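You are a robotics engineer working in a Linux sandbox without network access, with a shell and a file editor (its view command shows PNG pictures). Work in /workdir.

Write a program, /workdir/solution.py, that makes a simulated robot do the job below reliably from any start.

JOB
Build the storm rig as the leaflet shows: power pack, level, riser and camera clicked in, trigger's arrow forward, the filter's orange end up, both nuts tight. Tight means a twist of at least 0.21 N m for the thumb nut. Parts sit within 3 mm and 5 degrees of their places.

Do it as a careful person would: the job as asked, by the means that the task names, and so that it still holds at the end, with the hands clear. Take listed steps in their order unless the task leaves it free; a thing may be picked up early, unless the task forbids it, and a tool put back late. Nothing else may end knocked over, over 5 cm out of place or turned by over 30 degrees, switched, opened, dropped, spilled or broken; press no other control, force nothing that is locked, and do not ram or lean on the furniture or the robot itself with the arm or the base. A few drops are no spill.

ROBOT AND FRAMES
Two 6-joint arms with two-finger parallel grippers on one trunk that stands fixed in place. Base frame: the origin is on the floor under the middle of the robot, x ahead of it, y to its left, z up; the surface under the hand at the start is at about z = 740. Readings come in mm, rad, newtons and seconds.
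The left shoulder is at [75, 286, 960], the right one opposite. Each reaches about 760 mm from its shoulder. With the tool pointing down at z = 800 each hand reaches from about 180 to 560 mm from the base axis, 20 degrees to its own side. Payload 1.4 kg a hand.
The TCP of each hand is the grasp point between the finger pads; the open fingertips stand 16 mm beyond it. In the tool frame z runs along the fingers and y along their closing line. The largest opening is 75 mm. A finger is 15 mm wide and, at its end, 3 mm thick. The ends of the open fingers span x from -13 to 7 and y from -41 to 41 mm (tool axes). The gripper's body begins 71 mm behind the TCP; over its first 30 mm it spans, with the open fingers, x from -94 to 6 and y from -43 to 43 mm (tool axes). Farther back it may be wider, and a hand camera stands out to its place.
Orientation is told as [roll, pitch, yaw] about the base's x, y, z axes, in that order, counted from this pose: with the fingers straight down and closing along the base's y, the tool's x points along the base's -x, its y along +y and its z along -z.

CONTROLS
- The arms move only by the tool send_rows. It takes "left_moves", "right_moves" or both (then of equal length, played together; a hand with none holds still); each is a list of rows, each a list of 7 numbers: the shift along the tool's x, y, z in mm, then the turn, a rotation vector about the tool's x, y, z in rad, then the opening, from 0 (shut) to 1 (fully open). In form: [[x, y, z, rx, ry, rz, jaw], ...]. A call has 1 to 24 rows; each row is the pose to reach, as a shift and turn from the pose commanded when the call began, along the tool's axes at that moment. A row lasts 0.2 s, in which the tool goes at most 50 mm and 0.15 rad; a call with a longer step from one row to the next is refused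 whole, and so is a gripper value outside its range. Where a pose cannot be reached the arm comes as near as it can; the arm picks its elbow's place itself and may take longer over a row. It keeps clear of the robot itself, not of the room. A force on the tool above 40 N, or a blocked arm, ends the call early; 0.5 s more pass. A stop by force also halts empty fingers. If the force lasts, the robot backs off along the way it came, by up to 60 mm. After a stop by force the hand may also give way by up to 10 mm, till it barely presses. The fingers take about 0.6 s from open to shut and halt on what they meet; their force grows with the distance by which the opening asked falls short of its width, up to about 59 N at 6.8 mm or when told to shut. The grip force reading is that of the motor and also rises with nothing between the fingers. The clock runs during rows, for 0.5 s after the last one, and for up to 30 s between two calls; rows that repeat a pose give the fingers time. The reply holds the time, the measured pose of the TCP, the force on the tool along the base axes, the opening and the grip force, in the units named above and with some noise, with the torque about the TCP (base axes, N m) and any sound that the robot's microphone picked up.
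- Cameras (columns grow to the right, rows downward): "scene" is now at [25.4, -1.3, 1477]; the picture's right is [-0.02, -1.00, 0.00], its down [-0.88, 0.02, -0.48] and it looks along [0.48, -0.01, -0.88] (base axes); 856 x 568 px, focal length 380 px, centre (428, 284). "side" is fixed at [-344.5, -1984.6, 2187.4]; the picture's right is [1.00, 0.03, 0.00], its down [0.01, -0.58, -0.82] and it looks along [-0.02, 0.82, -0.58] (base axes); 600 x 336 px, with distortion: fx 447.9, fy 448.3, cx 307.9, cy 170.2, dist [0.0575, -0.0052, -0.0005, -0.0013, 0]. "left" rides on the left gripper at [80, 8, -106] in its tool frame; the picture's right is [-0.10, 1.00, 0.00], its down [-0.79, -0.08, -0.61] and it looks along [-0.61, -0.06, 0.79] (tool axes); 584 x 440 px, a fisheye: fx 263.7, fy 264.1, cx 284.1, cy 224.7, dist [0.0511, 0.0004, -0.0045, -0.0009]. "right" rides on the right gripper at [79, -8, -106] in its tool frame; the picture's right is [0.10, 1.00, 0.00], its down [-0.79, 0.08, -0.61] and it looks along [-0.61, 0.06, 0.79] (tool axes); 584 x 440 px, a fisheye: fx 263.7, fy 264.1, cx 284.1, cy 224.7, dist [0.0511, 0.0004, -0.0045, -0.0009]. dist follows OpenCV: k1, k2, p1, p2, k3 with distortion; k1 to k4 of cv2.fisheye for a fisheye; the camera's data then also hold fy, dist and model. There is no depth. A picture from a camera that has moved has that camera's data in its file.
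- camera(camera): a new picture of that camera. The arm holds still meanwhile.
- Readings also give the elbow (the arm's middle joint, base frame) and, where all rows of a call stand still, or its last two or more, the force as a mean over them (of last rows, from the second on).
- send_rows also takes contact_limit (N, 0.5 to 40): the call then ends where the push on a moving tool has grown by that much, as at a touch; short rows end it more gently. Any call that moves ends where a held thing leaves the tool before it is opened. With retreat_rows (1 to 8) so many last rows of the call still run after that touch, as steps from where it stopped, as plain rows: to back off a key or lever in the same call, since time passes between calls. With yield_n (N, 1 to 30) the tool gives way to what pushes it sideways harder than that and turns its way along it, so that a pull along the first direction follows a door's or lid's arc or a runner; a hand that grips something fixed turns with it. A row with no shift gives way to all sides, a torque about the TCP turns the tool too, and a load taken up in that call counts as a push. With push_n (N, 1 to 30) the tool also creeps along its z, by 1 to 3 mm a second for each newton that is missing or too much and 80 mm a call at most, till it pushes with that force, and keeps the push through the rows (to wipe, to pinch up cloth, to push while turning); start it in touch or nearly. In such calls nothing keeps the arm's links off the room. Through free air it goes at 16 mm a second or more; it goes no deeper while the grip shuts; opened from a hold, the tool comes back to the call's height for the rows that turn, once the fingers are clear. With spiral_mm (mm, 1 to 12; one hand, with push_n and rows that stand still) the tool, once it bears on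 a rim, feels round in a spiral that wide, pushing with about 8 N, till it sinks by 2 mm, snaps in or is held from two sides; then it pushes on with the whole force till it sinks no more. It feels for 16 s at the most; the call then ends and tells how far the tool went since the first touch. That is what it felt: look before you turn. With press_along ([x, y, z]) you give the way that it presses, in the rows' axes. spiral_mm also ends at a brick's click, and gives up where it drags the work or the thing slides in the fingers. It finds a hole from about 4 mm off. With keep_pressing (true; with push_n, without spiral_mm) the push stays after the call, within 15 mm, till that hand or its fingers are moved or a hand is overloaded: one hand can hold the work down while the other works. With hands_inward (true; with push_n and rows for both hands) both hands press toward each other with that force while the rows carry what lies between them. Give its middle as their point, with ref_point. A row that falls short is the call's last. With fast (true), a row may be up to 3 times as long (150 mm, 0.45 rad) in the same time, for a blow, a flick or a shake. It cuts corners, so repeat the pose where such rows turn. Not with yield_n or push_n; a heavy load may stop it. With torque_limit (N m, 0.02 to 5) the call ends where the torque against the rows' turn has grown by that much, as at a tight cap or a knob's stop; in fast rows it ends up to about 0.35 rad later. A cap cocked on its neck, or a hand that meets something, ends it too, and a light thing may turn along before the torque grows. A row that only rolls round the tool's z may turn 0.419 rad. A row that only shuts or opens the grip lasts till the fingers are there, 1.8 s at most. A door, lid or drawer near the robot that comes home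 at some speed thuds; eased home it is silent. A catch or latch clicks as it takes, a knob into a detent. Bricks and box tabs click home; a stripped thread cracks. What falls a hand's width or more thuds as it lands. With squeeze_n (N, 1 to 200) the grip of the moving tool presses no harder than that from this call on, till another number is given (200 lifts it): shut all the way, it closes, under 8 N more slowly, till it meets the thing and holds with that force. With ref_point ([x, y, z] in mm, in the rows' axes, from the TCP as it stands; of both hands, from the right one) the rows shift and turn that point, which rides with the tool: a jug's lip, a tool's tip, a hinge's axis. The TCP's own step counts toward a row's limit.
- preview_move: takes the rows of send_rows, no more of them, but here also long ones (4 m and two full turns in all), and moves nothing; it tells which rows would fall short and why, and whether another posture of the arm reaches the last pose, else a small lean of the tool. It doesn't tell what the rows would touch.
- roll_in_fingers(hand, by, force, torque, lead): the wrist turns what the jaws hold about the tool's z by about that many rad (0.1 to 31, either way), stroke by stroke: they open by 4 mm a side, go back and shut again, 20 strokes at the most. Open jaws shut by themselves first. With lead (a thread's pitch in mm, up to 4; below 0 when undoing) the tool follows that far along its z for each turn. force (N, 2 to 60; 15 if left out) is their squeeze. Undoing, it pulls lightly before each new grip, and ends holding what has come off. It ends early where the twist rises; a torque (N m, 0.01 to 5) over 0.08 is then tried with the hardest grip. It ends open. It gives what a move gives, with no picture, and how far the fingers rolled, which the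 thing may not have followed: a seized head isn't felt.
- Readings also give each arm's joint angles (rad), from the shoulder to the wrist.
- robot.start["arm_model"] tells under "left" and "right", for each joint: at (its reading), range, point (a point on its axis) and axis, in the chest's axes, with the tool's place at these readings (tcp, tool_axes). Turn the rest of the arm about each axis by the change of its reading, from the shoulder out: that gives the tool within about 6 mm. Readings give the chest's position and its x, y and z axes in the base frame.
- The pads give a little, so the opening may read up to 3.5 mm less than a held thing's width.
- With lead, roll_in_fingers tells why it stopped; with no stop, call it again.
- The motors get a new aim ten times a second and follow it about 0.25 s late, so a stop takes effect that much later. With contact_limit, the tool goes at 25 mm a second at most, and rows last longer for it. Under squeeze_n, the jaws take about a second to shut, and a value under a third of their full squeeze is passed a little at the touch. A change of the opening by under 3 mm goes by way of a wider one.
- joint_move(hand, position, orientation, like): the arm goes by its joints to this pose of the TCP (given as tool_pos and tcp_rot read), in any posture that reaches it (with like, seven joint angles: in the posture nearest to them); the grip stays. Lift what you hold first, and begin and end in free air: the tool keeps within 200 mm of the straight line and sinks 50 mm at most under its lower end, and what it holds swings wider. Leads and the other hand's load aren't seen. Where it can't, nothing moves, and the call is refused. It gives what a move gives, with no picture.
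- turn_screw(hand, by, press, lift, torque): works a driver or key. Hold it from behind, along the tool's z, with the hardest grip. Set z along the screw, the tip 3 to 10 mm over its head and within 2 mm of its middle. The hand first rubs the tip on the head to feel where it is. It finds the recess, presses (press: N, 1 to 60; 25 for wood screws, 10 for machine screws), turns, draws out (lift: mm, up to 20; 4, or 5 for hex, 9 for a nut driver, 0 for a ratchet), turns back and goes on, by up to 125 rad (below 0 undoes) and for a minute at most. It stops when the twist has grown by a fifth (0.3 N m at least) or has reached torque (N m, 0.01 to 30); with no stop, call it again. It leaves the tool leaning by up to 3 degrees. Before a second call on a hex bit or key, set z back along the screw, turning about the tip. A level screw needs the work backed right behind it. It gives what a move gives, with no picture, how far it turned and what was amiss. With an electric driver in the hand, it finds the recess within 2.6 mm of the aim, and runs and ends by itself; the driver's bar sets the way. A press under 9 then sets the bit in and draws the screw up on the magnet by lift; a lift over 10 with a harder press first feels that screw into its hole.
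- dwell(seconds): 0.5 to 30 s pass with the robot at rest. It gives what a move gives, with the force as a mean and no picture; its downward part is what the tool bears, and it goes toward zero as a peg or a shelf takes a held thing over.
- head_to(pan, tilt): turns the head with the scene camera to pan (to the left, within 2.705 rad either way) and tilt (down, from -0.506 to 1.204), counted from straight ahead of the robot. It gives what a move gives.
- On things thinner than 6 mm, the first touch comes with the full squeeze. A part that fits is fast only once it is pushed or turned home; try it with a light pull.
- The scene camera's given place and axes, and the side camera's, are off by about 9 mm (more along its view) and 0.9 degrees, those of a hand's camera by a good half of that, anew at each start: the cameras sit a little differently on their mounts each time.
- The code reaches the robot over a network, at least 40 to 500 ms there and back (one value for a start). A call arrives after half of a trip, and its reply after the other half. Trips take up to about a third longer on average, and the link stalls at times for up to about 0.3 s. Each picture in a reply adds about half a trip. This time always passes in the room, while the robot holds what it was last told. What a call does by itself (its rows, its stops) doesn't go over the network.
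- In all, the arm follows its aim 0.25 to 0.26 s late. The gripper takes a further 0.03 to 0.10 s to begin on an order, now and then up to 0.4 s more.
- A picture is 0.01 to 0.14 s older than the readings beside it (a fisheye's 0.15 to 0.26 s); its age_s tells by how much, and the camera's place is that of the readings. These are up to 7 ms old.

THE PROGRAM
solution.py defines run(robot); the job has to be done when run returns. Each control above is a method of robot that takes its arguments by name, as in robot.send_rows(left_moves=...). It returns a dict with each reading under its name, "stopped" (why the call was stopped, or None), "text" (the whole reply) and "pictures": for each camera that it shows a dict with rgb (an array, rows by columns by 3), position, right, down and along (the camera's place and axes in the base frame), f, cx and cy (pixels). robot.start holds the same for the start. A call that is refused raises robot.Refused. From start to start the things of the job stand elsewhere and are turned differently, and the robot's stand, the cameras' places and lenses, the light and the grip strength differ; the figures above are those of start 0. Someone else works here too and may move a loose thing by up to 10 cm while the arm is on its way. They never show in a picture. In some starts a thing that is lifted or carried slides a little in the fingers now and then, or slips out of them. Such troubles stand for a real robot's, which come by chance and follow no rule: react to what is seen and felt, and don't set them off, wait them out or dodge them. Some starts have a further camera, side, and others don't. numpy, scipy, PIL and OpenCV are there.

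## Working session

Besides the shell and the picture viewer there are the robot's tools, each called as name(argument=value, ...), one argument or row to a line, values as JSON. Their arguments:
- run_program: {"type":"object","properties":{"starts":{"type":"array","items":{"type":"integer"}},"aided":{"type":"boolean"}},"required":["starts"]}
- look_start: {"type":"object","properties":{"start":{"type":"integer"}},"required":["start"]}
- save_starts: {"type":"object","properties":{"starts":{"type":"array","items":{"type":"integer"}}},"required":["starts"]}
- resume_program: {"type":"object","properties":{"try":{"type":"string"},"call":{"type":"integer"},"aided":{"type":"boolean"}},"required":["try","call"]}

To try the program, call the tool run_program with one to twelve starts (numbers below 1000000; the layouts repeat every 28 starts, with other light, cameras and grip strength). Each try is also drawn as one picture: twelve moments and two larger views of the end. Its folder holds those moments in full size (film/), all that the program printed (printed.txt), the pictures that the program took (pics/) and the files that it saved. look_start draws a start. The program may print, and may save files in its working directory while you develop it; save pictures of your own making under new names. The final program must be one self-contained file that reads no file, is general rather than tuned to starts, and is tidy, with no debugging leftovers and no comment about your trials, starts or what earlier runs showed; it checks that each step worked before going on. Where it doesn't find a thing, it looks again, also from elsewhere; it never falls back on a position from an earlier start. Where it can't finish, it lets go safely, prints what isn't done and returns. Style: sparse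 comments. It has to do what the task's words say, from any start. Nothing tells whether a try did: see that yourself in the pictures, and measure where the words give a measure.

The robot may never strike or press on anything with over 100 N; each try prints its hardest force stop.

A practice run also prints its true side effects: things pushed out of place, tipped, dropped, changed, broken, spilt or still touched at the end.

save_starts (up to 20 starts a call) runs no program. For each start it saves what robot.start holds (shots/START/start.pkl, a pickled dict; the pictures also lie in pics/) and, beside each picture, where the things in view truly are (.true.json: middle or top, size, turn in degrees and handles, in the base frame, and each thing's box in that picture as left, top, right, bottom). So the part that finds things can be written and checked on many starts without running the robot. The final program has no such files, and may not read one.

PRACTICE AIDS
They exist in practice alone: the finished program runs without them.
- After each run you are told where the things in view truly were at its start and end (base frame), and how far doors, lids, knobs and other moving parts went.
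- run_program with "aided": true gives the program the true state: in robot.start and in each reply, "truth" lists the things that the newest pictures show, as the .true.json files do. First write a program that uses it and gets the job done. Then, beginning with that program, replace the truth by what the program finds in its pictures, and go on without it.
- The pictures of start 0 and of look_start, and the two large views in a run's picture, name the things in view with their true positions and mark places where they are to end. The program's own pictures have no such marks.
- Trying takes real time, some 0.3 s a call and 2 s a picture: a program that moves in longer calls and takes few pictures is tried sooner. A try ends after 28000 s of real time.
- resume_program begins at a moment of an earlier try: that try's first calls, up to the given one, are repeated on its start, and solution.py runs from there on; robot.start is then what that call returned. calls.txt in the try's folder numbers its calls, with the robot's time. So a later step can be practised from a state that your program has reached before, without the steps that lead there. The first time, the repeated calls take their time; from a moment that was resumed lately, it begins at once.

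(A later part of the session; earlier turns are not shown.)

run_program(
  starts=[184,185,186,187,188,189,190,191,193,194,195,199],
  aided=false,
)

```text
start 184: the program ran to its end; ended at 1617 s after 793 calls; force stops 0; side effects: none; picture: runs/041_start184/film.png
truly, at the start (base frame, mm): ground plate middle [359.0, -117.0, 760.0], turned -90.0 degrees; lightning trigger middle [505.0, -459.0, 755.0], turned 55.0 degrees; filter holder middle [357.0, -587.0, 781.0], turned 4.0 degrees; square dark filter middle [364.0, -480.0, 782.0], turned -90.0 degrees; tall graduated filter middle [405.0, -480.0, 795.0], turned -90.0 degrees; round weight middle [448.0, 172.0, 748.0], turned -117.0 degrees; round weight middle [506.0, 76.0, 748.0], turned 159.0 degrees; roof post middle [455.0, 320.0, 847.0], turned -90.0 degrees; roof post middle [455.0, 250.0, 847.0], turned -90.0 degrees; rain roof middle [281.0, 266.0, 752.0], turned 76.0 degrees; camera riser middle [476.0, -364.0, 766.0], turned -41.0 degrees; power pack middle [514.0, -23.0, 760.0], turned -108.0 degrees; bubble level middle [230.0, -207.0, 750.0], turned -31.0 degrees; silver camera middle [304.0, -329.0, 788.0], turned 11.0 degrees; thumb nut middle [207.0, -136.0, 747.0], turned -41.0 degrees; thumb nut middle [523.0, -209.0, 747.0], turned 64.0 degrees
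truly, at the end (base frame, mm): ground plate middle [352.0, -44.0, 760.0], turned -75.0 degrees; lightning trigger middle [359.0, -42.0, 901.0], turned -75.0 degrees; filter holder middle [270.0, -65.0, 838.0], turned -75.0 degrees; square dark filter middle [271.0, -65.0, 838.0], turned 105.0 degrees; tall graduated filter middle [263.0, -67.0, 850.0], turned 105.0 degrees; round weight middle [378.0, 58.0, 757.0], turned -91.0 degrees; round weight middle [426.0, -120.0, 757.0], turned -112.0 degrees; roof post middle [307.0, 44.0, 851.0], turned -167.0 degrees; roof post middle [357.0, -143.0, 851.0], turned -166.0 degrees; rain roof middle [331.0, -49.0, 947.0], turned -75.0 degrees; camera riser middle [344.0, -48.0, 775.0], turned -75.0 degrees; power pack middle [408.0, -30.0, 769.0], turned -75.0 degrees; bubble level middle [312.0, -146.0, 759.0], turned -102.0 degrees; silver camera middle [326.0, -51.0, 843.0], turned -75.0 degrees; thumb nut middle [356.0, -143.0, 945.0], turned 78.0 degrees; thumb nut middle [307.0, 44.0, 945.0], turned -113.0 degrees
cpu 131 calls 793 ["('PRINT', 'The storm rig is built.')"]

start 185: the program ran to its end; ended at 1769 s after 805 calls; force stops 0; side effects: none; picture: runs/041_start185/film.png
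truly, at the start (base frame, mm): ground plate middle [463.0, -132.0, 760.0], turned -98.0 degrees; lightning trigger middle [362.0, -385.0, 755.0], turned 22.0 degrees; filter holder middle [698.0, -578.0, 781.0], turned -67.0 degrees; square dark filter middle [514.0, -530.0, 782.0], turned -90.0 degrees; tall graduated filter middle [555.0, -530.0, 795.0], turned -90.0 degrees; round weight middle [656.0, -65.0, 748.0], turned -161.0 degrees; round weight middle [611.0, 63.0, 748.0], turned 27.0 degrees; roof post middle [605.0, 270.0, 847.0], turned -90.0 degrees; roof post middle [605.0, 200.0, 847.0], turned -90.0 degrees; rain roof middle [480.0, 274.0, 752.0], turned -97.0 degrees; camera riser middle [435.0, -566.0, 766.0], turned 177.0 degrees; power pack middle [654.0, -306.0, 760.0], turned -7.0 degrees; bubble level middle [408.0, -457.0, 750.0], turned -166.0 degrees; silver camera middle [510.0, -372.0, 788.0], turned 85.0 degrees; thumb nut middle [441.0, 63.0, 747.0], turned 176.0 degrees; thumb nut middle [328.0, -129.0, 747.0], turned 103.0 degrees
truly, at the end (base frame, mm): ground plate middle [392.0, 2.0, 760.0], turned -90.0 degrees; lightning trigger middle [399.0, 3.0, 901.0], turned -90.0 degrees; filter holder middle [308.0, 3.0, 838.0], turned -90.0 degrees; square dark filter middle [309.0, 3.0, 838.0], turned 90.0 degrees; tall graduated filter middle [300.0, 4.0, 850.0], turned 90.0 degrees; round weight middle [444.0, -89.0, 757.0], turned -79.0 degrees; round weight middle [444.0, 94.0, 757.0], turned -56.0 degrees; roof post middle [372.0, -94.0, 851.0], turned 179.0 degrees; roof post middle [372.0, 99.0, 851.0], turned 178.0 degrees; rain roof middle [371.0, 2.0, 947.0], turned 90.0 degrees; camera riser middle [384.0, 0.0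, 775.0], turned -90.0 degrees; power pack middle [450.0, 2.0, 769.0], turned -90.0 degrees; bubble level middle [328.0, -86.0, 759.0], turned -41.0 degrees; silver camera middle [366.0, 2.0, 843.0], turned -90.0 degrees; thumb nut middle [372.0, -94.0, 945.0], turned 2.0 degrees; thumb nut middle [372.0, 99.0, 945.0], turned -114.0 degrees
cpu 133 calls 805 ["('PRINT', 'The storm rig is built.')"]

start 186: the program ran to its end; ended at 1635 s after 678 calls; force stops 0; side effects: none; picture: runs/041_start186/film.png
truly, at the start (base frame, mm): ground plate middle [401.0, -171.0, 760.0], turned -67.0 degrees; lightning trigger middle [518.0, -430.0, 755.0], turned 4.0 degrees; filter holder middle [368.0, -619.0, 781.0], turned 11.0 degrees; square dark filter middle [414.0, -530.0, 782.0], turned -90.0 degrees; tall graduated filter middle [455.0, -530.0, 795.0], turned -90.0 degrees; round weight middle [603.0, -146.0, 748.0], turned -169.0 degrees; round weight middle [612.0, 230.0, 748.0], turned -165.0 degrees; roof post middle [505.0, 270.0, 847.0], turned -90.0 degrees; roof post middle [505.0, 200.0, 847.0], turned -90.0 degrees; rain roof middle [355.0, 223.0, 752.0], turned -2.0 degrees; camera riser middle [282.0, -377.0, 766.0], turned 47.0 degrees; power pack middle [604.0, -278.0, 760.0], turned 160.0 degrees; bubble level middle [285.0, 65.0, 750.0], turned 165.0 degrees; silver camera middle [413.0, -415.0, 788.0], turned -9.0 degrees; thumb nut middle [540.0, 65.0, 747.0], turned 172.0 degrees; thumb nut middle [345.0, 71.0, 747.0], turned -20.0 degrees
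truly, at the end (base frame, mm): ground plate middle [327.0, -116.0, 760.0], turned -75.0 degrees; lightning trigger middle [335.0, -114.0, 901.0], turned -74.0 degrees; filter holder middle [246.0, -138.0, 838.0], turned -75.0 degrees; square dark filter middle [248.0, -138.0, 838.0], turned 105.0 degrees; tall graduated filter middle [239.0, -140.0, 850.0], turned 105.0 degrees; round weight middle [401.0, -191.0, 757.0], turned 142.0 degrees; round weight middle [353.0, -14.0, 757.0], turned -77.0 degrees; roof post middle [333.0, -215.0, 851.0], turned -167.0 degrees; roof post middle [283.0, -28.0, 851.0], turned -167.0 degrees; rain roof middle [308.0, -122.0, 947.0], turned -74.0 degrees; camera riser middle [320.0, -120.0, 775.0], turned -75.0 degrees; power pack middle [383.0, -101.0, 769.0], turned -75.0 degrees; bubble level middle [289.0, -218.0, 759.0], turned 177.0 degrees; silver camera middle [302.0, -123.0, 843.0], turned -75.0 degrees; thumb nut middle [283.0, -28.0, 945.0], turned -15.0 degrees; thumb nut middle [333.0, -215.0, 945.0], turned 79.0 degrees
cpu 138 calls 678 ["('PRINT', 'The storm rig is built.')"]

start 187: the program ran to its end; ended at 1724 s after 804 calls; force stops 0; side effects: none; picture: runs/041_start187/film.png
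truly, at the start (base frame, mm): ground plate middle [324.0, -294.0, 760.0], turned 93.0 degrees; lightning trigger middle [210.0, -803.0, 755.0], turned -42.0 degrees; filter holder middle [478.0, -659.0, 781.0], turned -32.0 degrees; square dark filter middle [364.0, -680.0, 782.0], turned -90.0 degrees; tall graduated filter middle [405.0, -680.0, 795.0], turned -90.0 degrees; round weight middle [492.0, -43.0, 748.0], turned -68.0 degrees; round weight middle [666.0, -89.0, 748.0], turned -91.0 degrees; roof post middle [455.0, 120.0, 847.0], turned -90.0 degrees; roof post middle [455.0, 50.0, 847.0], turned -90.0 degrees; rain roof middle [302.0, 97.0, 752.0], turned -76.0 degrees; camera riser middle [267.0, -507.0, 766.0], turned -107.0 degrees; power pack middle [555.0, -480.0, 760.0], turned -128.0 degrees; bubble level middle [496.0, -277.0, 750.0], turned -76.0 degrees; silver camera middle [398.0, -528.0, 788.0], turned -14.0 degrees; thumb nut middle [197.0, -393.0, 747.0], turned -2.0 degrees; thumb nut middle [564.0, -298.0, 747.0], turned -44.0 degrees
truly, at the end (base frame, mm): ground plate middle [308.0, -175.0, 760.0], turned 93.0 degrees; lightning trigger middle [300.0, -175.0, 901.0], turned 92.0 degrees; filter holder middle [392.0, -172.0, 838.0], turned 92.0 degrees; square dark filter middle [390.0, -172.0, 838.0], turned 92.0 degrees; tall graduated filter middle [399.0, -171.0, 850.0], turned 92.0 degrees; round weight middle [259.0, -269.0, 757.0], turned -137.0 degrees; round weight middle [252.0, -85.0, 757.0], turned 7.0 degrees; roof post middle [323.0, -77.0, 851.0], turned -179.0 degrees; roof post middle [332.0, -271.0, 851.0], turned -90.0 degrees; rain roof middle [328.0, -174.0, 947.0], turned -87.0 degrees; camera riser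 middle [316.0, -173.0, 775.0], turned 92.0 degrees; power pack middle [250.0, -177.0, 769.0], turned 92.0 degrees; bubble level middle [368.0, -84.0, 759.0], turned -129.0 degrees; silver camera middle [334.0, -174.0, 843.0], turned 92.0 degrees; thumb nut middle [323.0, -77.0, 945.0], turned -120.0 degrees; thumb nut middle [332.0, -271.0, 945.0], turned -115.0 degrees
cpu 152 calls 804 ["('PRINT', 'The storm rig is built.')"]

start 188: the program ran to its end; ended at 2200 s after 920 calls; force stops 0; side effects: none; picture: runs/041_start188/film.png
truly, at the start (base frame, mm): ground plate middle [405.0, 0.0, 760.0], turned -90.0 degrees; lightning trigger middle [624.0, -148.0, 755.0], turned 80.0 degrees; filter holder middle [387.0, -513.0, 781.0], turned 41.0 degrees; square dark filter middle [414.0, -380.0, 782.0], turned -90.0 degrees; tall graduated filter middle [455.0, -380.0, 795.0], turned -90.0 degrees; round weight middle [719.0, 203.0, 748.0], turned -7.0 degrees; round weight middle [559.0, 110.0, 748.0], turned 173.0 degrees; roof post middle [505.0, 420.0, 847.0], turned -90.0 degrees; roof post middle [505.0, 350.0, 847.0], turned -90.0 degrees; rain roof middle [339.0, 290.0, 752.0], turned -106.0 degrees; camera riser middle [413.0, -225.0, 766.0], turned 133.0 degrees; power pack middle [564.0, -29.0, 760.0], turned 48.0 degrees; bubble level middle [256.0, -158.0, 750.0], turned 36.0 degrees; silver camera middle [559.0, -271.0, 788.0], turned 169.0 degrees; thumb nut middle [272.0, 85.0, 747.0], turned 84.0 degrees; thumb nut middle [242.0, -33.0, 747.0], turned 38.0 degrees
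truly, at the end (base frame, mm): ground plate middle [405.0, 0.0, 760.0], turned -90.0 degrees; lightning trigger middle [412.0, -1.0, 901.0], turned -90.0 degrees; filter holder middle [321.0, 0.0, 838.0], turned -90.0 degrees; square dark filter middle [322.0, 1.0, 838.0], turned 90.0 degrees; tall graduated filter middle [313.0, 1.0, 850.0], turned 90.0 degrees; round weight middle [456.0, -92.0, 757.0], turned 7.0 degrees; round weight middle [457.0, 92.0, 757.0], turned 44.0 degrees; roof post middle [385.0, -97.0, 851.0], turned 179.0 degrees; roof post middle [385.0, 97.0, 851.0], turned -92.0 degrees; rain roof middle [384.0, 1.0, 947.0], turned 90.0 degrees; camera riser middle [397.0, -2.0, 775.0], turned -90.0 degrees; power pack middle [463.0, 0.0, 769.0], turned -90.0 degrees; bubble level middle [341.0, -88.0, 759.0], turned 65.0 degrees; silver camera middle [379.0, 0.0, 843.0], turned -90.0 degrees; thumb nut middle [385.0, 97.0, 945.0], turned 56.0 degrees; thumb nut middle [385.0, -97.0, 945.0], turned -160.0 degrees
cpu 165 calls 920 ["('PRINT', 'The storm rig is built.')"]

start 189: the program ran to its end; ended at 1853 s after 833 calls; force stops 0; side effects: none; picture: runs/041_start189/film.png
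truly, at the start (base frame, mm): ground plate middle [359.0, -131.0, 760.0], turned -92.0 degrees; lightning trigger middle [201.0, -315.0, 755.0], turned -31.0 degrees; filter holder middle [241.0, -569.0, 781.0], turned -96.0 degrees; square dark filter middle [364.0, -530.0, 782.0], turned -90.0 degrees; tall graduated filter middle [405.0, -530.0, 795.0], turned -90.0 degrees; round weight middle [644.0, 190.0, 748.0], turned -95.0 degrees; round weight middle [475.0, 55.0, 748.0], turned -105.0 degrees; roof post middle [455.0, 270.0, 847.0], turned -90.0 degrees; roof post middle [455.0, 200.0, 847.0], turned -90.0 degrees; rain roof middle [299.0, 221.0, 752.0], turned -107.0 degrees; camera riser middle [333.0, -334.0, 766.0], turned 180.0 degrees; power pack middle [513.0, -67.0, 760.0], turned 143.0 degrees; bubble level middle [261.0, -340.0, 750.0], turned 91.0 degrees; silver camera middle [492.0, -378.0, 788.0], turned 156.0 degrees; thumb nut middle [236.0, 13.0, 747.0], turned -68.0 degrees; thumb nut middle [226.0, -170.0, 747.0], turned 111.0 degrees
truly, at the end (base frame, mm): ground plate middle [343.0, -122.0, 760.0], turned -74.0 degrees; lightning trigger middle [350.0, -121.0, 901.0], turned -74.0 degrees; filter holder middle [262.0, -145.0, 838.0], turned -74.0 degrees; square dark filter middle [264.0, -145.0, 838.0], turned 106.0 degrees; tall graduated filter middle [255.0, -148.0, 850.0], turned 106.0 degrees; round weight middle [367.0, -20.0, 757.0], turned -161.0 degrees; round weight middle [418.0, -197.0, 757.0], turned -106.0 degrees; roof post middle [297.0, -34.0, 851.0], turned -166.0 degrees; roof post middle [350.0, -221.0, 851.0], turned -165.0 degrees; rain roof middle [323.0, -127.0, 947.0], turned -74.0 degrees; camera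 riser middle [336.0, -126.0, 775.0], turned -74.0 degrees; power pack middle [399.0, -106.0, 769.0], turned -74.0 degrees; bubble level middle [305.0, -224.0, 759.0], turned -166.0 degrees; silver camera middle [318.0, -129.0, 843.0], turned -74.0 degrees; thumb nut middle [350.0, -221.0, 945.0], turned 101.0 degrees; thumb nut middle [297.0, -34.0, 945.0], turned 11.0 degrees
cpu 253 calls 833 ["('PRINT', 'The storm rig is built.')"]

start 190: the program ran to its end; ended at 1535 s after 743 calls; force stops 0; side effects: none; picture: runs/041_start190/film.png
truly, at the start (base frame, mm): ground plate middle [427.0, -275.0, 760.0], turned -97.0 degrees; lightning trigger middle [332.0, -648.0, 755.0], turned -120.0 degrees; filter holder middle [544.0, -637.0, 781.0], turned 114.0 degrees; square dark filter middle [414.0, -630.0, 782.0], turned -90.0 degrees; tall graduated filter middle [455.0, -630.0, 795.0], turned -90.0 degrees; round weight middle [506.0, 25.0, 748.0], turned 151.0 degrees; round weight middle [610.0, 186.0, 748.0], turned 135.0 degrees; roof post middle [505.0, 170.0, 847.0], turned -90.0 degrees; roof post middle [505.0, 100.0, 847.0], turned -90.0 degrees; rain roof middle [331.0, 95.0, 752.0], turned -100.0 degrees; camera riser middle [544.0, -494.0, 766.0], turned 161.0 degrees; power pack middle [261.0, -239.0, 760.0], turned -137.0 degrees; bubble level middle [570.0, -326.0, 750.0], turned 149.0 degrees; silver camera middle [407.0, -507.0, 788.0], turned 15.0 degrees; thumb nut middle [564.0, -92.0, 747.0], turned -103.0 degrees; thumb nut middle [293.0, -155.0, 747.0], turned -102.0 degrees
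truly, at the end (base frame, mm): ground plate middle [308.0, -223.0, 760.0], turned -96.0 degrees; lightning trigger middle [316.0, -224.0, 901.0], turned -97.0 degrees; filter holder middle [224.0, -214.0, 838.0], turned -96.0 degrees; square dark filter middle [226.0, -214.0, 838.0], turned 84.0 degrees; tall graduated filter middle [217.0, -213.0, 850.0], turned 84.0 degrees; round weight middle [349.0, -320.0, 757.0], turned 47.0 degrees; round weight middle [369.0, -137.0, 757.0], turned 157.0 degrees; roof post middle [298.0, -125.0, 851.0], turned 171.0 degrees; roof post middle [277.0, -317.0, 851.0], turned 172.0 degrees; rain roof middle [288.0, -220.0, 947.0], turned -96.0 degrees; camera riser middle [299.0, -224.0, 775.0], turned -96.0 degrees; power pack middle [365.0, -230.0, 769.0], turned -96.0 degrees; bubble level middle [234.0, -304.0, 759.0], turned -117.0 degrees; silver camera middle [282.0, -220.0, 843.0], turned -96.0 degrees; thumb nut middle [298.0, -125.0, 945.0], turned 41.0 degrees; thumb nut middle [277.0, -317.0, 945.0], turned 170.0 degrees
cpu 136 calls 743 ["('PRINT', 'The storm rig is built.')"]

start 191: the program ran to its end; ended at 1644 s after 765 calls; force stops 0; side effects: none; picture: runs/041_start191/film.png
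truly, at the start (base frame, mm): ground plate middle [427.0, -69.0, 760.0], turned -87.0 degrees; lightning trigger middle [278.0, -424.0, 755.0], turned 151.0 degrees; filter holder middle [274.0, -511.0, 781.0], turned -104.0 degrees; square dark filter middle [414.0, -480.0, 782.0], turned -90.0 degrees; tall graduated filter middle [455.0, -480.0, 795.0], turned -90.0 degrees; round weight middle [593.0, 120.0, 748.0], turned -138.0 degrees; round weight middle [596.0, -129.0, 748.0], turned 51.0 degrees; roof post middle [505.0, 320.0, 847.0], turned -90.0 degrees; roof post middle [505.0, 250.0, 847.0], turned -90.0 degrees; rain roof middle [340.0, 265.0, 752.0], turned 16.0 degrees; camera riser middle [261.0, -234.0, 766.0], turned -46.0 degrees; power pack middle [525.0, -356.0, 760.0], turned 91.0 degrees; bubble level middle [265.0, -333.0, 750.0], turned -62.0 degrees; silver camera middle [399.0, -320.0, 788.0], turned 32.0 degrees; thumb nut middle [255.0, -61.0, 747.0], turned -8.0 degrees; thumb nut middle [240.0, -136.0, 747.0], turned 48.0 degrees
truly, at the end (base frame, mm): ground plate middle [371.0, -58.0, 760.0], turned -74.0 degrees; lightning trigger middle [378.0, -56.0, 901.0], turned -74.0 degrees; filter holder middle [290.0, -80.0, 838.0], turned -74.0 degrees; square dark filter middle [292.0, -80.0, 838.0], turned 106.0 degrees; tall graduated filter middle [283.0, -82.0, 850.0], turned 106.0 degrees; round weight middle [446.0, -132.0, 757.0], turned 172.0 degrees; round weight middle [396.0, 45.0, 757.0], turned 105.0 degrees; roof post middle [378.0, -156.0, 851.0], turned -166.0 degrees; roof post middle [326.0, 30.0, 851.0], turned -166.0 degrees; rain roof middle [351.0, -63.0, 947.0], turned -74.0 degrees; camera riser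 middle [364.0, -62.0, 775.0], turned -74.0 degrees; power pack middle [427.0, -42.0, 769.0], turned -74.0 degrees; bubble level middle [334.0, -160.0, 759.0], turned 60.0 degrees; silver camera middle [346.0, -65.0, 843.0], turned -74.0 degrees; thumb nut middle [326.0, 30.0, 945.0], turned -165.0 degrees; thumb nut middle [378.0, -156.0, 945.0], turned -145.0 degrees
cpu 173 calls 765 ["('PRINT', 'The storm rig is built.')"]

start 193: the program ran to its end; ended at 1556 s after 791 calls; force stops 0; side effects: none; picture: runs/041_start193/film.png
truly, at the start (base frame, mm): ground plate middle [355.0, -122.0, 760.0], turned -92.0 degrees; lightning trigger middle [500.0, -584.0, 755.0], turned -98.0 degrees; filter holder middle [284.0, -440.0, 781.0], turned 64.0 degrees; square dark filter middle [364.0, -480.0, 782.0], turned -90.0 degrees; tall graduated filter middle [405.0, -480.0, 795.0], turned -90.0 degrees; round weight middle [566.0, 120.0, 748.0], turned 133.0 degrees; round weight middle [451.0, 426.0, 748.0], turned 15.0 degrees; roof post middle [455.0, 320.0, 847.0], turned -90.0 degrees; roof post middle [455.0, 250.0, 847.0], turned -90.0 degrees; rain roof middle [316.0, 189.0, 752.0], turned -92.0 degrees; camera riser middle [301.0, -334.0, 766.0], turned 180.0 degrees; power pack middle [516.0, -95.0, 760.0], turned -40.0 degrees; bubble level middle [242.0, -364.0, 750.0], turned -60.0 degrees; silver camera middle [504.0, -376.0, 788.0], turned 35.0 degrees; thumb nut middle [218.0, 4.0, 747.0], turned -162.0 degrees; thumb nut middle [469.0, 43.0, 747.0], turned -169.0 degrees
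truly, at the end (base frame, mm): ground plate middle [338.0, -79.0, 760.0], turned -92.0 degrees; lightning trigger middle [345.0, -79.0, 901.0], turned -91.0 degrees; filter holder middle [254.0, -76.0, 838.0], turned -92.0 degrees; square dark filter middle [255.0, -76.0, 838.0], turned 88.0 degrees; tall graduated filter middle [246.0, -76.0, 850.0], turned 88.0 degrees; round weight middle [387.0, -173.0, 757.0], turned 74.0 degrees; round weight middle [393.0, 11.0, 757.0], turned 95.0 degrees; roof post middle [321.0, 19.0, 851.0], turned 176.0 degrees; roof post middle [314.0, -175.0, 851.0], turned 176.0 degrees; rain roof middle [318.0, -79.0, 947.0], turned -92.0 degrees; camera riser middle [330.0, -81.0, 775.0], turned -92.0 degrees; power pack middle [396.0, -81.0, 769.0], turned -92.0 degrees; bubble level middle [271.0, -165.0, 759.0], turned -146.0 degrees; silver camera middle [312.0, -78.0, 843.0], turned -92.0 degrees; thumb nut middle [314.0, -175.0, 945.0], turned 100.0 degrees; thumb nut middle [321.0, 19.0, 945.0], turned 162.0 degrees
cpu 145 calls 791 ["('PRINT', 'The storm rig is built.')"]

start 194: the program ran to its end; ended at 702 s after 280 calls; force stops 0; side effects: none; picture: runs/041_start194/film.png
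truly, at the start (base frame, mm): ground plate middle [517.0, -157.0, 760.0], turned -87.0 degrees; lightning trigger middle [377.0, -445.0, 755.0], turned -172.0 degrees; filter holder middle [592.0, -645.0, 781.0], turned -134.0 degrees; square dark filter middle [514.0, -530.0, 782.0], turned -90.0 degrees; tall graduated filter middle [555.0, -530.0, 795.0], turned -90.0 degrees; round weight middle [710.0, 161.0, 748.0], turned 112.0 degrees; round weight middle [443.0, 40.0, 748.0], turned 129.0 degrees; roof post middle [605.0, 270.0, 847.0], turned -90.0 degrees; roof post middle [605.0, 200.0, 847.0], turned -90.0 degrees; rain roof middle [441.0, 216.0, 752.0], turned 28.0 degrees; camera riser middle [737.0, -513.0, 766.0], turned -23.0 degrees; power pack middle [370.0, -327.0, 760.0], turned -76.0 degrees; bubble level middle [340.0, 20.0, 750.0], turned 4.0 degrees; silver camera middle [548.0, -400.0, 788.0], turned -86.0 degrees; thumb nut middle [658.0, -51.0, 747.0], turned 44.0 degrees; thumb nut middle [361.0, -188.0, 747.0], turned 115.0 degrees
truly, at the end (base frame, mm): ground plate middle [387.0, -147.0, 760.0], turned -89.0 degrees; lightning trigger middle [377.0, -445.0, 755.0], turned -172.0 degrees; filter holder middle [592.0, -645.0, 781.0], turned -134.0 degrees; square dark filter middle [514.0, -530.0, 782.0], turned -90.0 degrees; tall graduated filter middle [555.0, -530.0, 795.0], turned -90.0 degrees; round weight middle [441.0, -237.0, 757.0], turned -88.0 degrees; round weight middle [437.0, -53.0, 757.0], turned 11.0 degrees; roof post middle [605.0, 270.0, 847.0], turned -90.0 degrees; roof post middle [605.0, 200.0, 847.0], turned -90.0 degrees; rain roof middle [441.0, 216.0, 752.0], turned 28.0 degrees; camera riser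 middle [735.0, -496.0, 766.0], turned -20.0 degrees; power pack middle [445.0, -146.0, 769.0], turned -89.0 degrees; bubble level middle [325.0, -236.0, 759.0], turned -9.0 degrees; silver camera middle [576.0, -189.0, 788.0], turned 80.0 degrees; thumb nut middle [658.0, -51.0, 747.0], turned 44.0 degrees; thumb nut middle [389.0, -645.0, 747.0], turned -36.0 degrees
cpu 199 calls 280 ["('PRINT', 'Not done: camera riser, silver camera, lightning trigger, filter holder, square dark filter, tall graduated filter, roof post, roof post, rain roof, thumb nut, thumb nut.')"]

start 195: the program ran to its end; ended at 2057 s after 962 calls; force stops 0; side effects: none; picture: runs/041_start195/film.png
truly, at the start (base frame, mm): ground plate middle [539.0, -139.0, 760.0], turned -87.0 degrees; lightning trigger middle [369.0, -410.0, 755.0], turned 5.0 degrees; filter holder middle [548.0, -625.0, 781.0], turned -34.0 degrees; square dark filter middle [514.0, -530.0, 782.0], turned -90.0 degrees; tall graduated filter middle [555.0, -530.0, 795.0], turned -90.0 degrees; round weight middle [717.0, 287.0, 748.0], turned -22.0 degrees; round weight middle [546.0, 71.0, 748.0], turned 121.0 degrees; roof post middle [605.0, 270.0, 847.0], turned -90.0 degrees; roof post middle [605.0, 200.0, 847.0], turned -90.0 degrees; rain roof middle [460.0, 241.0, 752.0], turned -86.0 degrees; camera riser middle [452.0, -539.0, 766.0], turned 168.0 degrees; power pack middle [705.0, -255.0, 760.0], turned 129.0 degrees; bubble level middle [437.0, -350.0, 750.0], turned 146.0 degrees; silver camera middle [592.0, -367.0, 788.0], turned 87.0 degrees; thumb nut middle [378.0, -47.0, 747.0], turned 109.0 degrees; thumb nut middle [381.0, -259.0, 747.0], turned 101.0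 degrees
truly, at the end (base frame, mm): ground plate middle [391.0, -221.0, 760.0], turned -86.0 degrees; lightning trigger middle [398.0, -221.0, 901.0], turned -86.0 degrees; filter holder middle [307.0, -226.0, 838.0], turned -87.0 degrees; square dark filter middle [308.0, -226.0, 838.0], turned 93.0 degrees; tall graduated filter middle [299.0, -226.0, 850.0], turned 93.0 degrees; round weight middle [448.0, -309.0, 757.0], turned 160.0 degrees; round weight middle [437.0, -126.0, 757.0], turned 18.0 degrees; roof post middle [377.0, -319.0, 851.0], turned 3.0 degrees; roof post middle [364.0, -126.0, 851.0], turned -179.0 degrees; rain roof middle [370.0, -223.0, 947.0], turned -86.0 degrees; camera riser middle [383.0, -224.0, 775.0], turned -86.0 degrees; power pack middle [448.0, -217.0, 769.0], turned -86.0 degrees; bubble level middle [332.0, -313.0, 759.0], turned 81.0 degrees; silver camera middle [365.0, -223.0, 843.0], turned -87.0 degrees; thumb nut middle [364.0, -126.0, 945.0], turned 122.0 degrees; thumb nut middle [377.0, -319.0, 945.0], turned -33.0 degrees
cpu 192 calls 962 ["('PRINT', 'The storm rig is built.')"]

start 199: the program ran to its end; ended at 1648 s after 831 calls; force stops 0; side effects: none; picture: runs/041_start199/film.png
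truly, at the start (base frame, mm): ground plate middle [440.0, -218.0, 760.0], turned -84.0 degrees; lightning trigger middle [566.0, -577.0, 755.0], turned -156.0 degrees; filter holder middle [357.0, -552.0, 781.0], turned 119.0 degrees; square dark filter middle [464.0, -580.0, 782.0], turned -90.0 degrees; tall graduated filter middle [505.0, -580.0, 795.0], turned -90.0 degrees; round weight middle [523.0, 27.0, 748.0], turned 12.0 degrees; round weight middle [728.0, 122.0, 748.0], turned 169.0 degrees; roof post middle [555.0, 220.0, 847.0], turned -90.0 degrees; roof post middle [555.0, 150.0, 847.0], turned -90.0 degrees; rain roof middle [374.0, 52.0, 752.0], turned -88.0 degrees; camera riser middle [409.0, -438.0, 766.0], turned 84.0 degrees; power pack middle [604.0, -215.0, 760.0], turned 89.0 degrees; bubble level middle [584.0, -329.0, 750.0], turned -57.0 degrees; silver camera middle [528.0, -426.0, 788.0], turned 5.0 degrees; thumb nut middle [298.0, -143.0, 747.0], turned -142.0 degrees; thumb nut middle [292.0, -413.0, 747.0], turned -113.0 degrees
truly, at the end (base frame, mm): ground plate middle [383.0, -23.0, 760.0], turned -75.0 degrees; lightning trigger middle [390.0, -22.0, 901.0], turned -75.0 degrees; filter holder middle [302.0, -44.0, 838.0], turned -75.0 degrees; square dark filter middle [303.0, -44.0, 838.0], turned 105.0 degrees; tall graduated filter middle [294.0, -46.0, 850.0], turned 105.0 degrees; round weight middle [457.0, -99.0, 757.0], turned 53.0 degrees; roof post middle [389.0, -122.0, 851.0], turned -167.0 degrees; roof post middle [339.0, 66.0, 851.0], turned -167.0 degrees; rain roof middle [364.0, -29.0, 947.0], turned -75.0 degrees; camera riser middle [375.0, -27.0, 775.0], turned -75.0 degrees; power pack middle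 [439.0, -8.0, 769.0], turned -75.0 degrees; bubble level middle [343.0, -125.0, 759.0], turned -72.0 degrees; silver camera middle [358.0, -30.0, 843.0], turned -75.0 degrees; thumb nut middle [339.0, 66.0, 945.0], turned 51.0 degrees; thumb nut middle [389.0, -122.0, 945.0], turned 160.0 degrees
cpu 147 calls 831 ["('PRINT', 'The storm rig is built.')"]
```

```bash
cd /workdir && python tmp/sd.py '041_start194' 1 | cut -c1-220 | tail -80
```

```text
== 041_start194 aside-nut levelr0[1] packr0[0] weighr0[1] 137!round weight slipped out of fingers. weighl10[2] weighl49[14] >0 weighr0[2] aside-camer riserr62[12] 260!camera riser slipped out of fingers. 268!there is no 
```

```bash
cd /workdir && ls; wc -l src/*; ls tries | tail -15
```

```text
dev.py
kin.py
mk.py
mkres.py
mv0.py
pics
rec.py
runs
shots
show.py
solution.py
src
src_026
src_029
src_034
src_035
src_036
src_037
src_039
src_041
start0
tmp
vis.py
   120 src/a_geo.py
   201 src/b_shape.py
   168 src/c_parts.py
   306 src/d_view.py
   120 src/e_arm.py
   144 src/f_belief.py
   597 src/g_plan.py
   433 src/h_eyes.py
   159 src/i_hands.py
   485 src/j_skills.py
   430 src/k_job.py
  3163 totalls: cannot access 'tries': No such file or directory
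```

```bash
cd /workdir && python show.py 041_start194 1 215 300 | cut -c1-240; cat runs/041_start194/printed.txt | tail -30 | cut -c1-240
```

```text
== 041_start194
221 look plat0.67/3 came0.58/0 roof0.60/0 stan0.66/4 trig0.56/1 filt0.88/1 filt0.68/0
221 held weig0.78/3
224 look plat0.65/1 came0.59/0 roof0.63/0 stan0.67/4 ?trig0.43/0 filt0.86/1 filt0.78/0
224 held weig0.78/0
226 look plat0.65/4 came0.60/2 roof0.64/1 stan0.65/3 ?trig0.41/0 filt0.85/1
226 held weig0.77/0
226 aimed [0.9 0.7 28.6]
228 lowered [-1. -0.4 -1. ]
229 look plat0.65/5 came0.58/0 stan0.58/4
229 held weig0.71/0
229 seen [-0.3 0.5 -0.9]
232 look plat0.70/4 came0.57/1 roof0.67/0 stan0.65/2 trig0.68/1 filt0.88/1 filt0.73/0 weig0.81/2
232 left [0. -0.1 0.3] None True
232 aside silver camera 0.7
235 look came0.59/6 stan0.63/4 hold0.60/4 rise0.77/1 trig0.62/3 filt0.67/1 filt0.67/4
237 look came0.61/2 stan0.61/0 hold0.54/5 rise0.76/1 trig0.59/2 filt0.69/0 filt0.79/3
244 look plat0.53/1 roof0.81/0 nut0.63/0
244 held came0.62/0
247 r 6 {'contact_limit': 5} [551.5 -149.7 818.6] F [-1. -0. -1.] w 41.9 stopped in row 4 (right hand): touch
250 look plat0.61/1 came0.70/2 roof0.75/0 nut0.93/2
250 step 4 camera riser right 62.0 11.6 True
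253 look hold0.42/4 rise0.90/3
256 look hold0.87/5 rise0.93/1
260 r 5  [713.6 -511.8 823.7] F [1. 1. -2.] w 0.0 stopped in row 5 (right hand): the held thing left the tool
260 trace 
260 PRINT Setback: the camera riser slipped out of the fingers.
264 survey plat0.81/0 roof0.99/4 leaf0.90/15 nut0.89/2 nut0.89/0 trig0.88/1 came0.82/0 hold0.86/1
268 look stan0.88/3 came0.77/1 filt0.91/1
268 guesses [716.2 -491.5 764.6] [(0.74, [720.0, -493.0, 765.0], 0), (0.73, [721.0, -493.0, 765.0], 0), (0.43, [734.0, -500.0, 762.0], 79)]
268 decide camera riser [(0.23, 3), (0.63, 1), (0.67, 0), (0.63, 1), (0.23, 79), (0.4, 76)]
268 trace 
268 PRINT Setback: there is no way to bring a camera riser to its place.
271 survey plat0.82/0 roof0.99/4 leaf0.90/15 rise0.89/3 nut0.88/2 nut0.89/0 trig0.88/1 came0.82/0 hold0.86/1
271 trace 
271 PRINT Setback: there is no way to bring a camera riser to its place.
272 survey plat0.81/0 roof0.99/4 leaf0.90/15 rise0.91/3 nut0.89/2 nut0.89/0 trig0.88/1 came0.83/0 hold0.86/1
272 trace 
272 PRINT Setback: there is no way to bring a camera riser to its place.
273 survey plat0.82/0 roof0.99/4 leaf0.90/15 rise0.88/3 nut0.89/2 nut0.89/0 trig0.88/1 came0.82/0 hold0.86/1
273 trace 
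273 PRINT Setback: there is no way to bring a camera riser to its place.
274 survey plat0.81/0 roof0.99/4 leaf0.90/15 rise0.90/3 nut0.89/2 nut0.89/0 trig0.89/1 came0.82/0 hold0.87/1
274 trace 
274 PRINT Setback: there is no way to bring a camera riser to its place.
275 survey plat0.81/0 roof0.99/4 leaf0.90/15 rise0.90/3 nut0.88/2 nut0.89/0 trig0.88/1 came0.83/0 hold0.86/1
275 trace 
275 PRINT Setback: there is no way to bring a camera riser to its place.
276 survey plat0.81/0 roof0.99/4 leaf0.90/15 rise0.90/3 nut0.88/2 nut0.89/0 trig0.88/1 came0.82/0 hold0.86/1
276 trace 
276 PRINT Setback: there is no way to bring a camera riser to its place.
277 survey plat0.81/0 roof0.99/4 leaf0.90/15 rise0.89/3 nut0.89/2 nut0.89/0 trig0.88/1 came0.81/0 hold0.86/1
277 trace 
277 PRINT Setback: there is no way to bring a camera riser to its place.
278 survey plat0.81/0 roof0.99/4 leaf0.90/15 rise0.90/3 nut0.89/2 nut0.89/0 trig0.86/1 came0.83/0 hold0.86/1
278 trace 
278 PRINT Setback: there is no way to bring a camera riser to its place.
279 survey plat0.82/0 roof0.99/4 leaf0.90/15 rise0.90/3 nut0.89/2 nut0.89/0 trig0.88/1 came0.82/0 hold0.86/1
279 trace 
279 PRINT Setback: there is no way to bring a camera riser to its place.
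280 survey plat0.82/0 roof0.99/4 leaf0.90/15 rise0.89/3 nut0.88/2 nut0.89/0 trig0.88/1 came0.82/0 hold0.87/1
280 trace 
280 PRINT Setback: there is no way to bring a camera riser to its place.
280 PRINT Stopped: too many setbacks.
280 PRINT Not done: camera riser, silver camera, lightning trigger, filter holder, square dark filter, tall graduated filter, roof post, roof post, rain roof, thumb nut, thumb nut.
cpu 199 calls 280 ["('PRINT', 'Not done: camera riser, silver camera, lightning trigger, filter holder, square dark filter, tall graduated filter, roof post, roof post, rain roof, thumb nut, thumb nut.')"]
```

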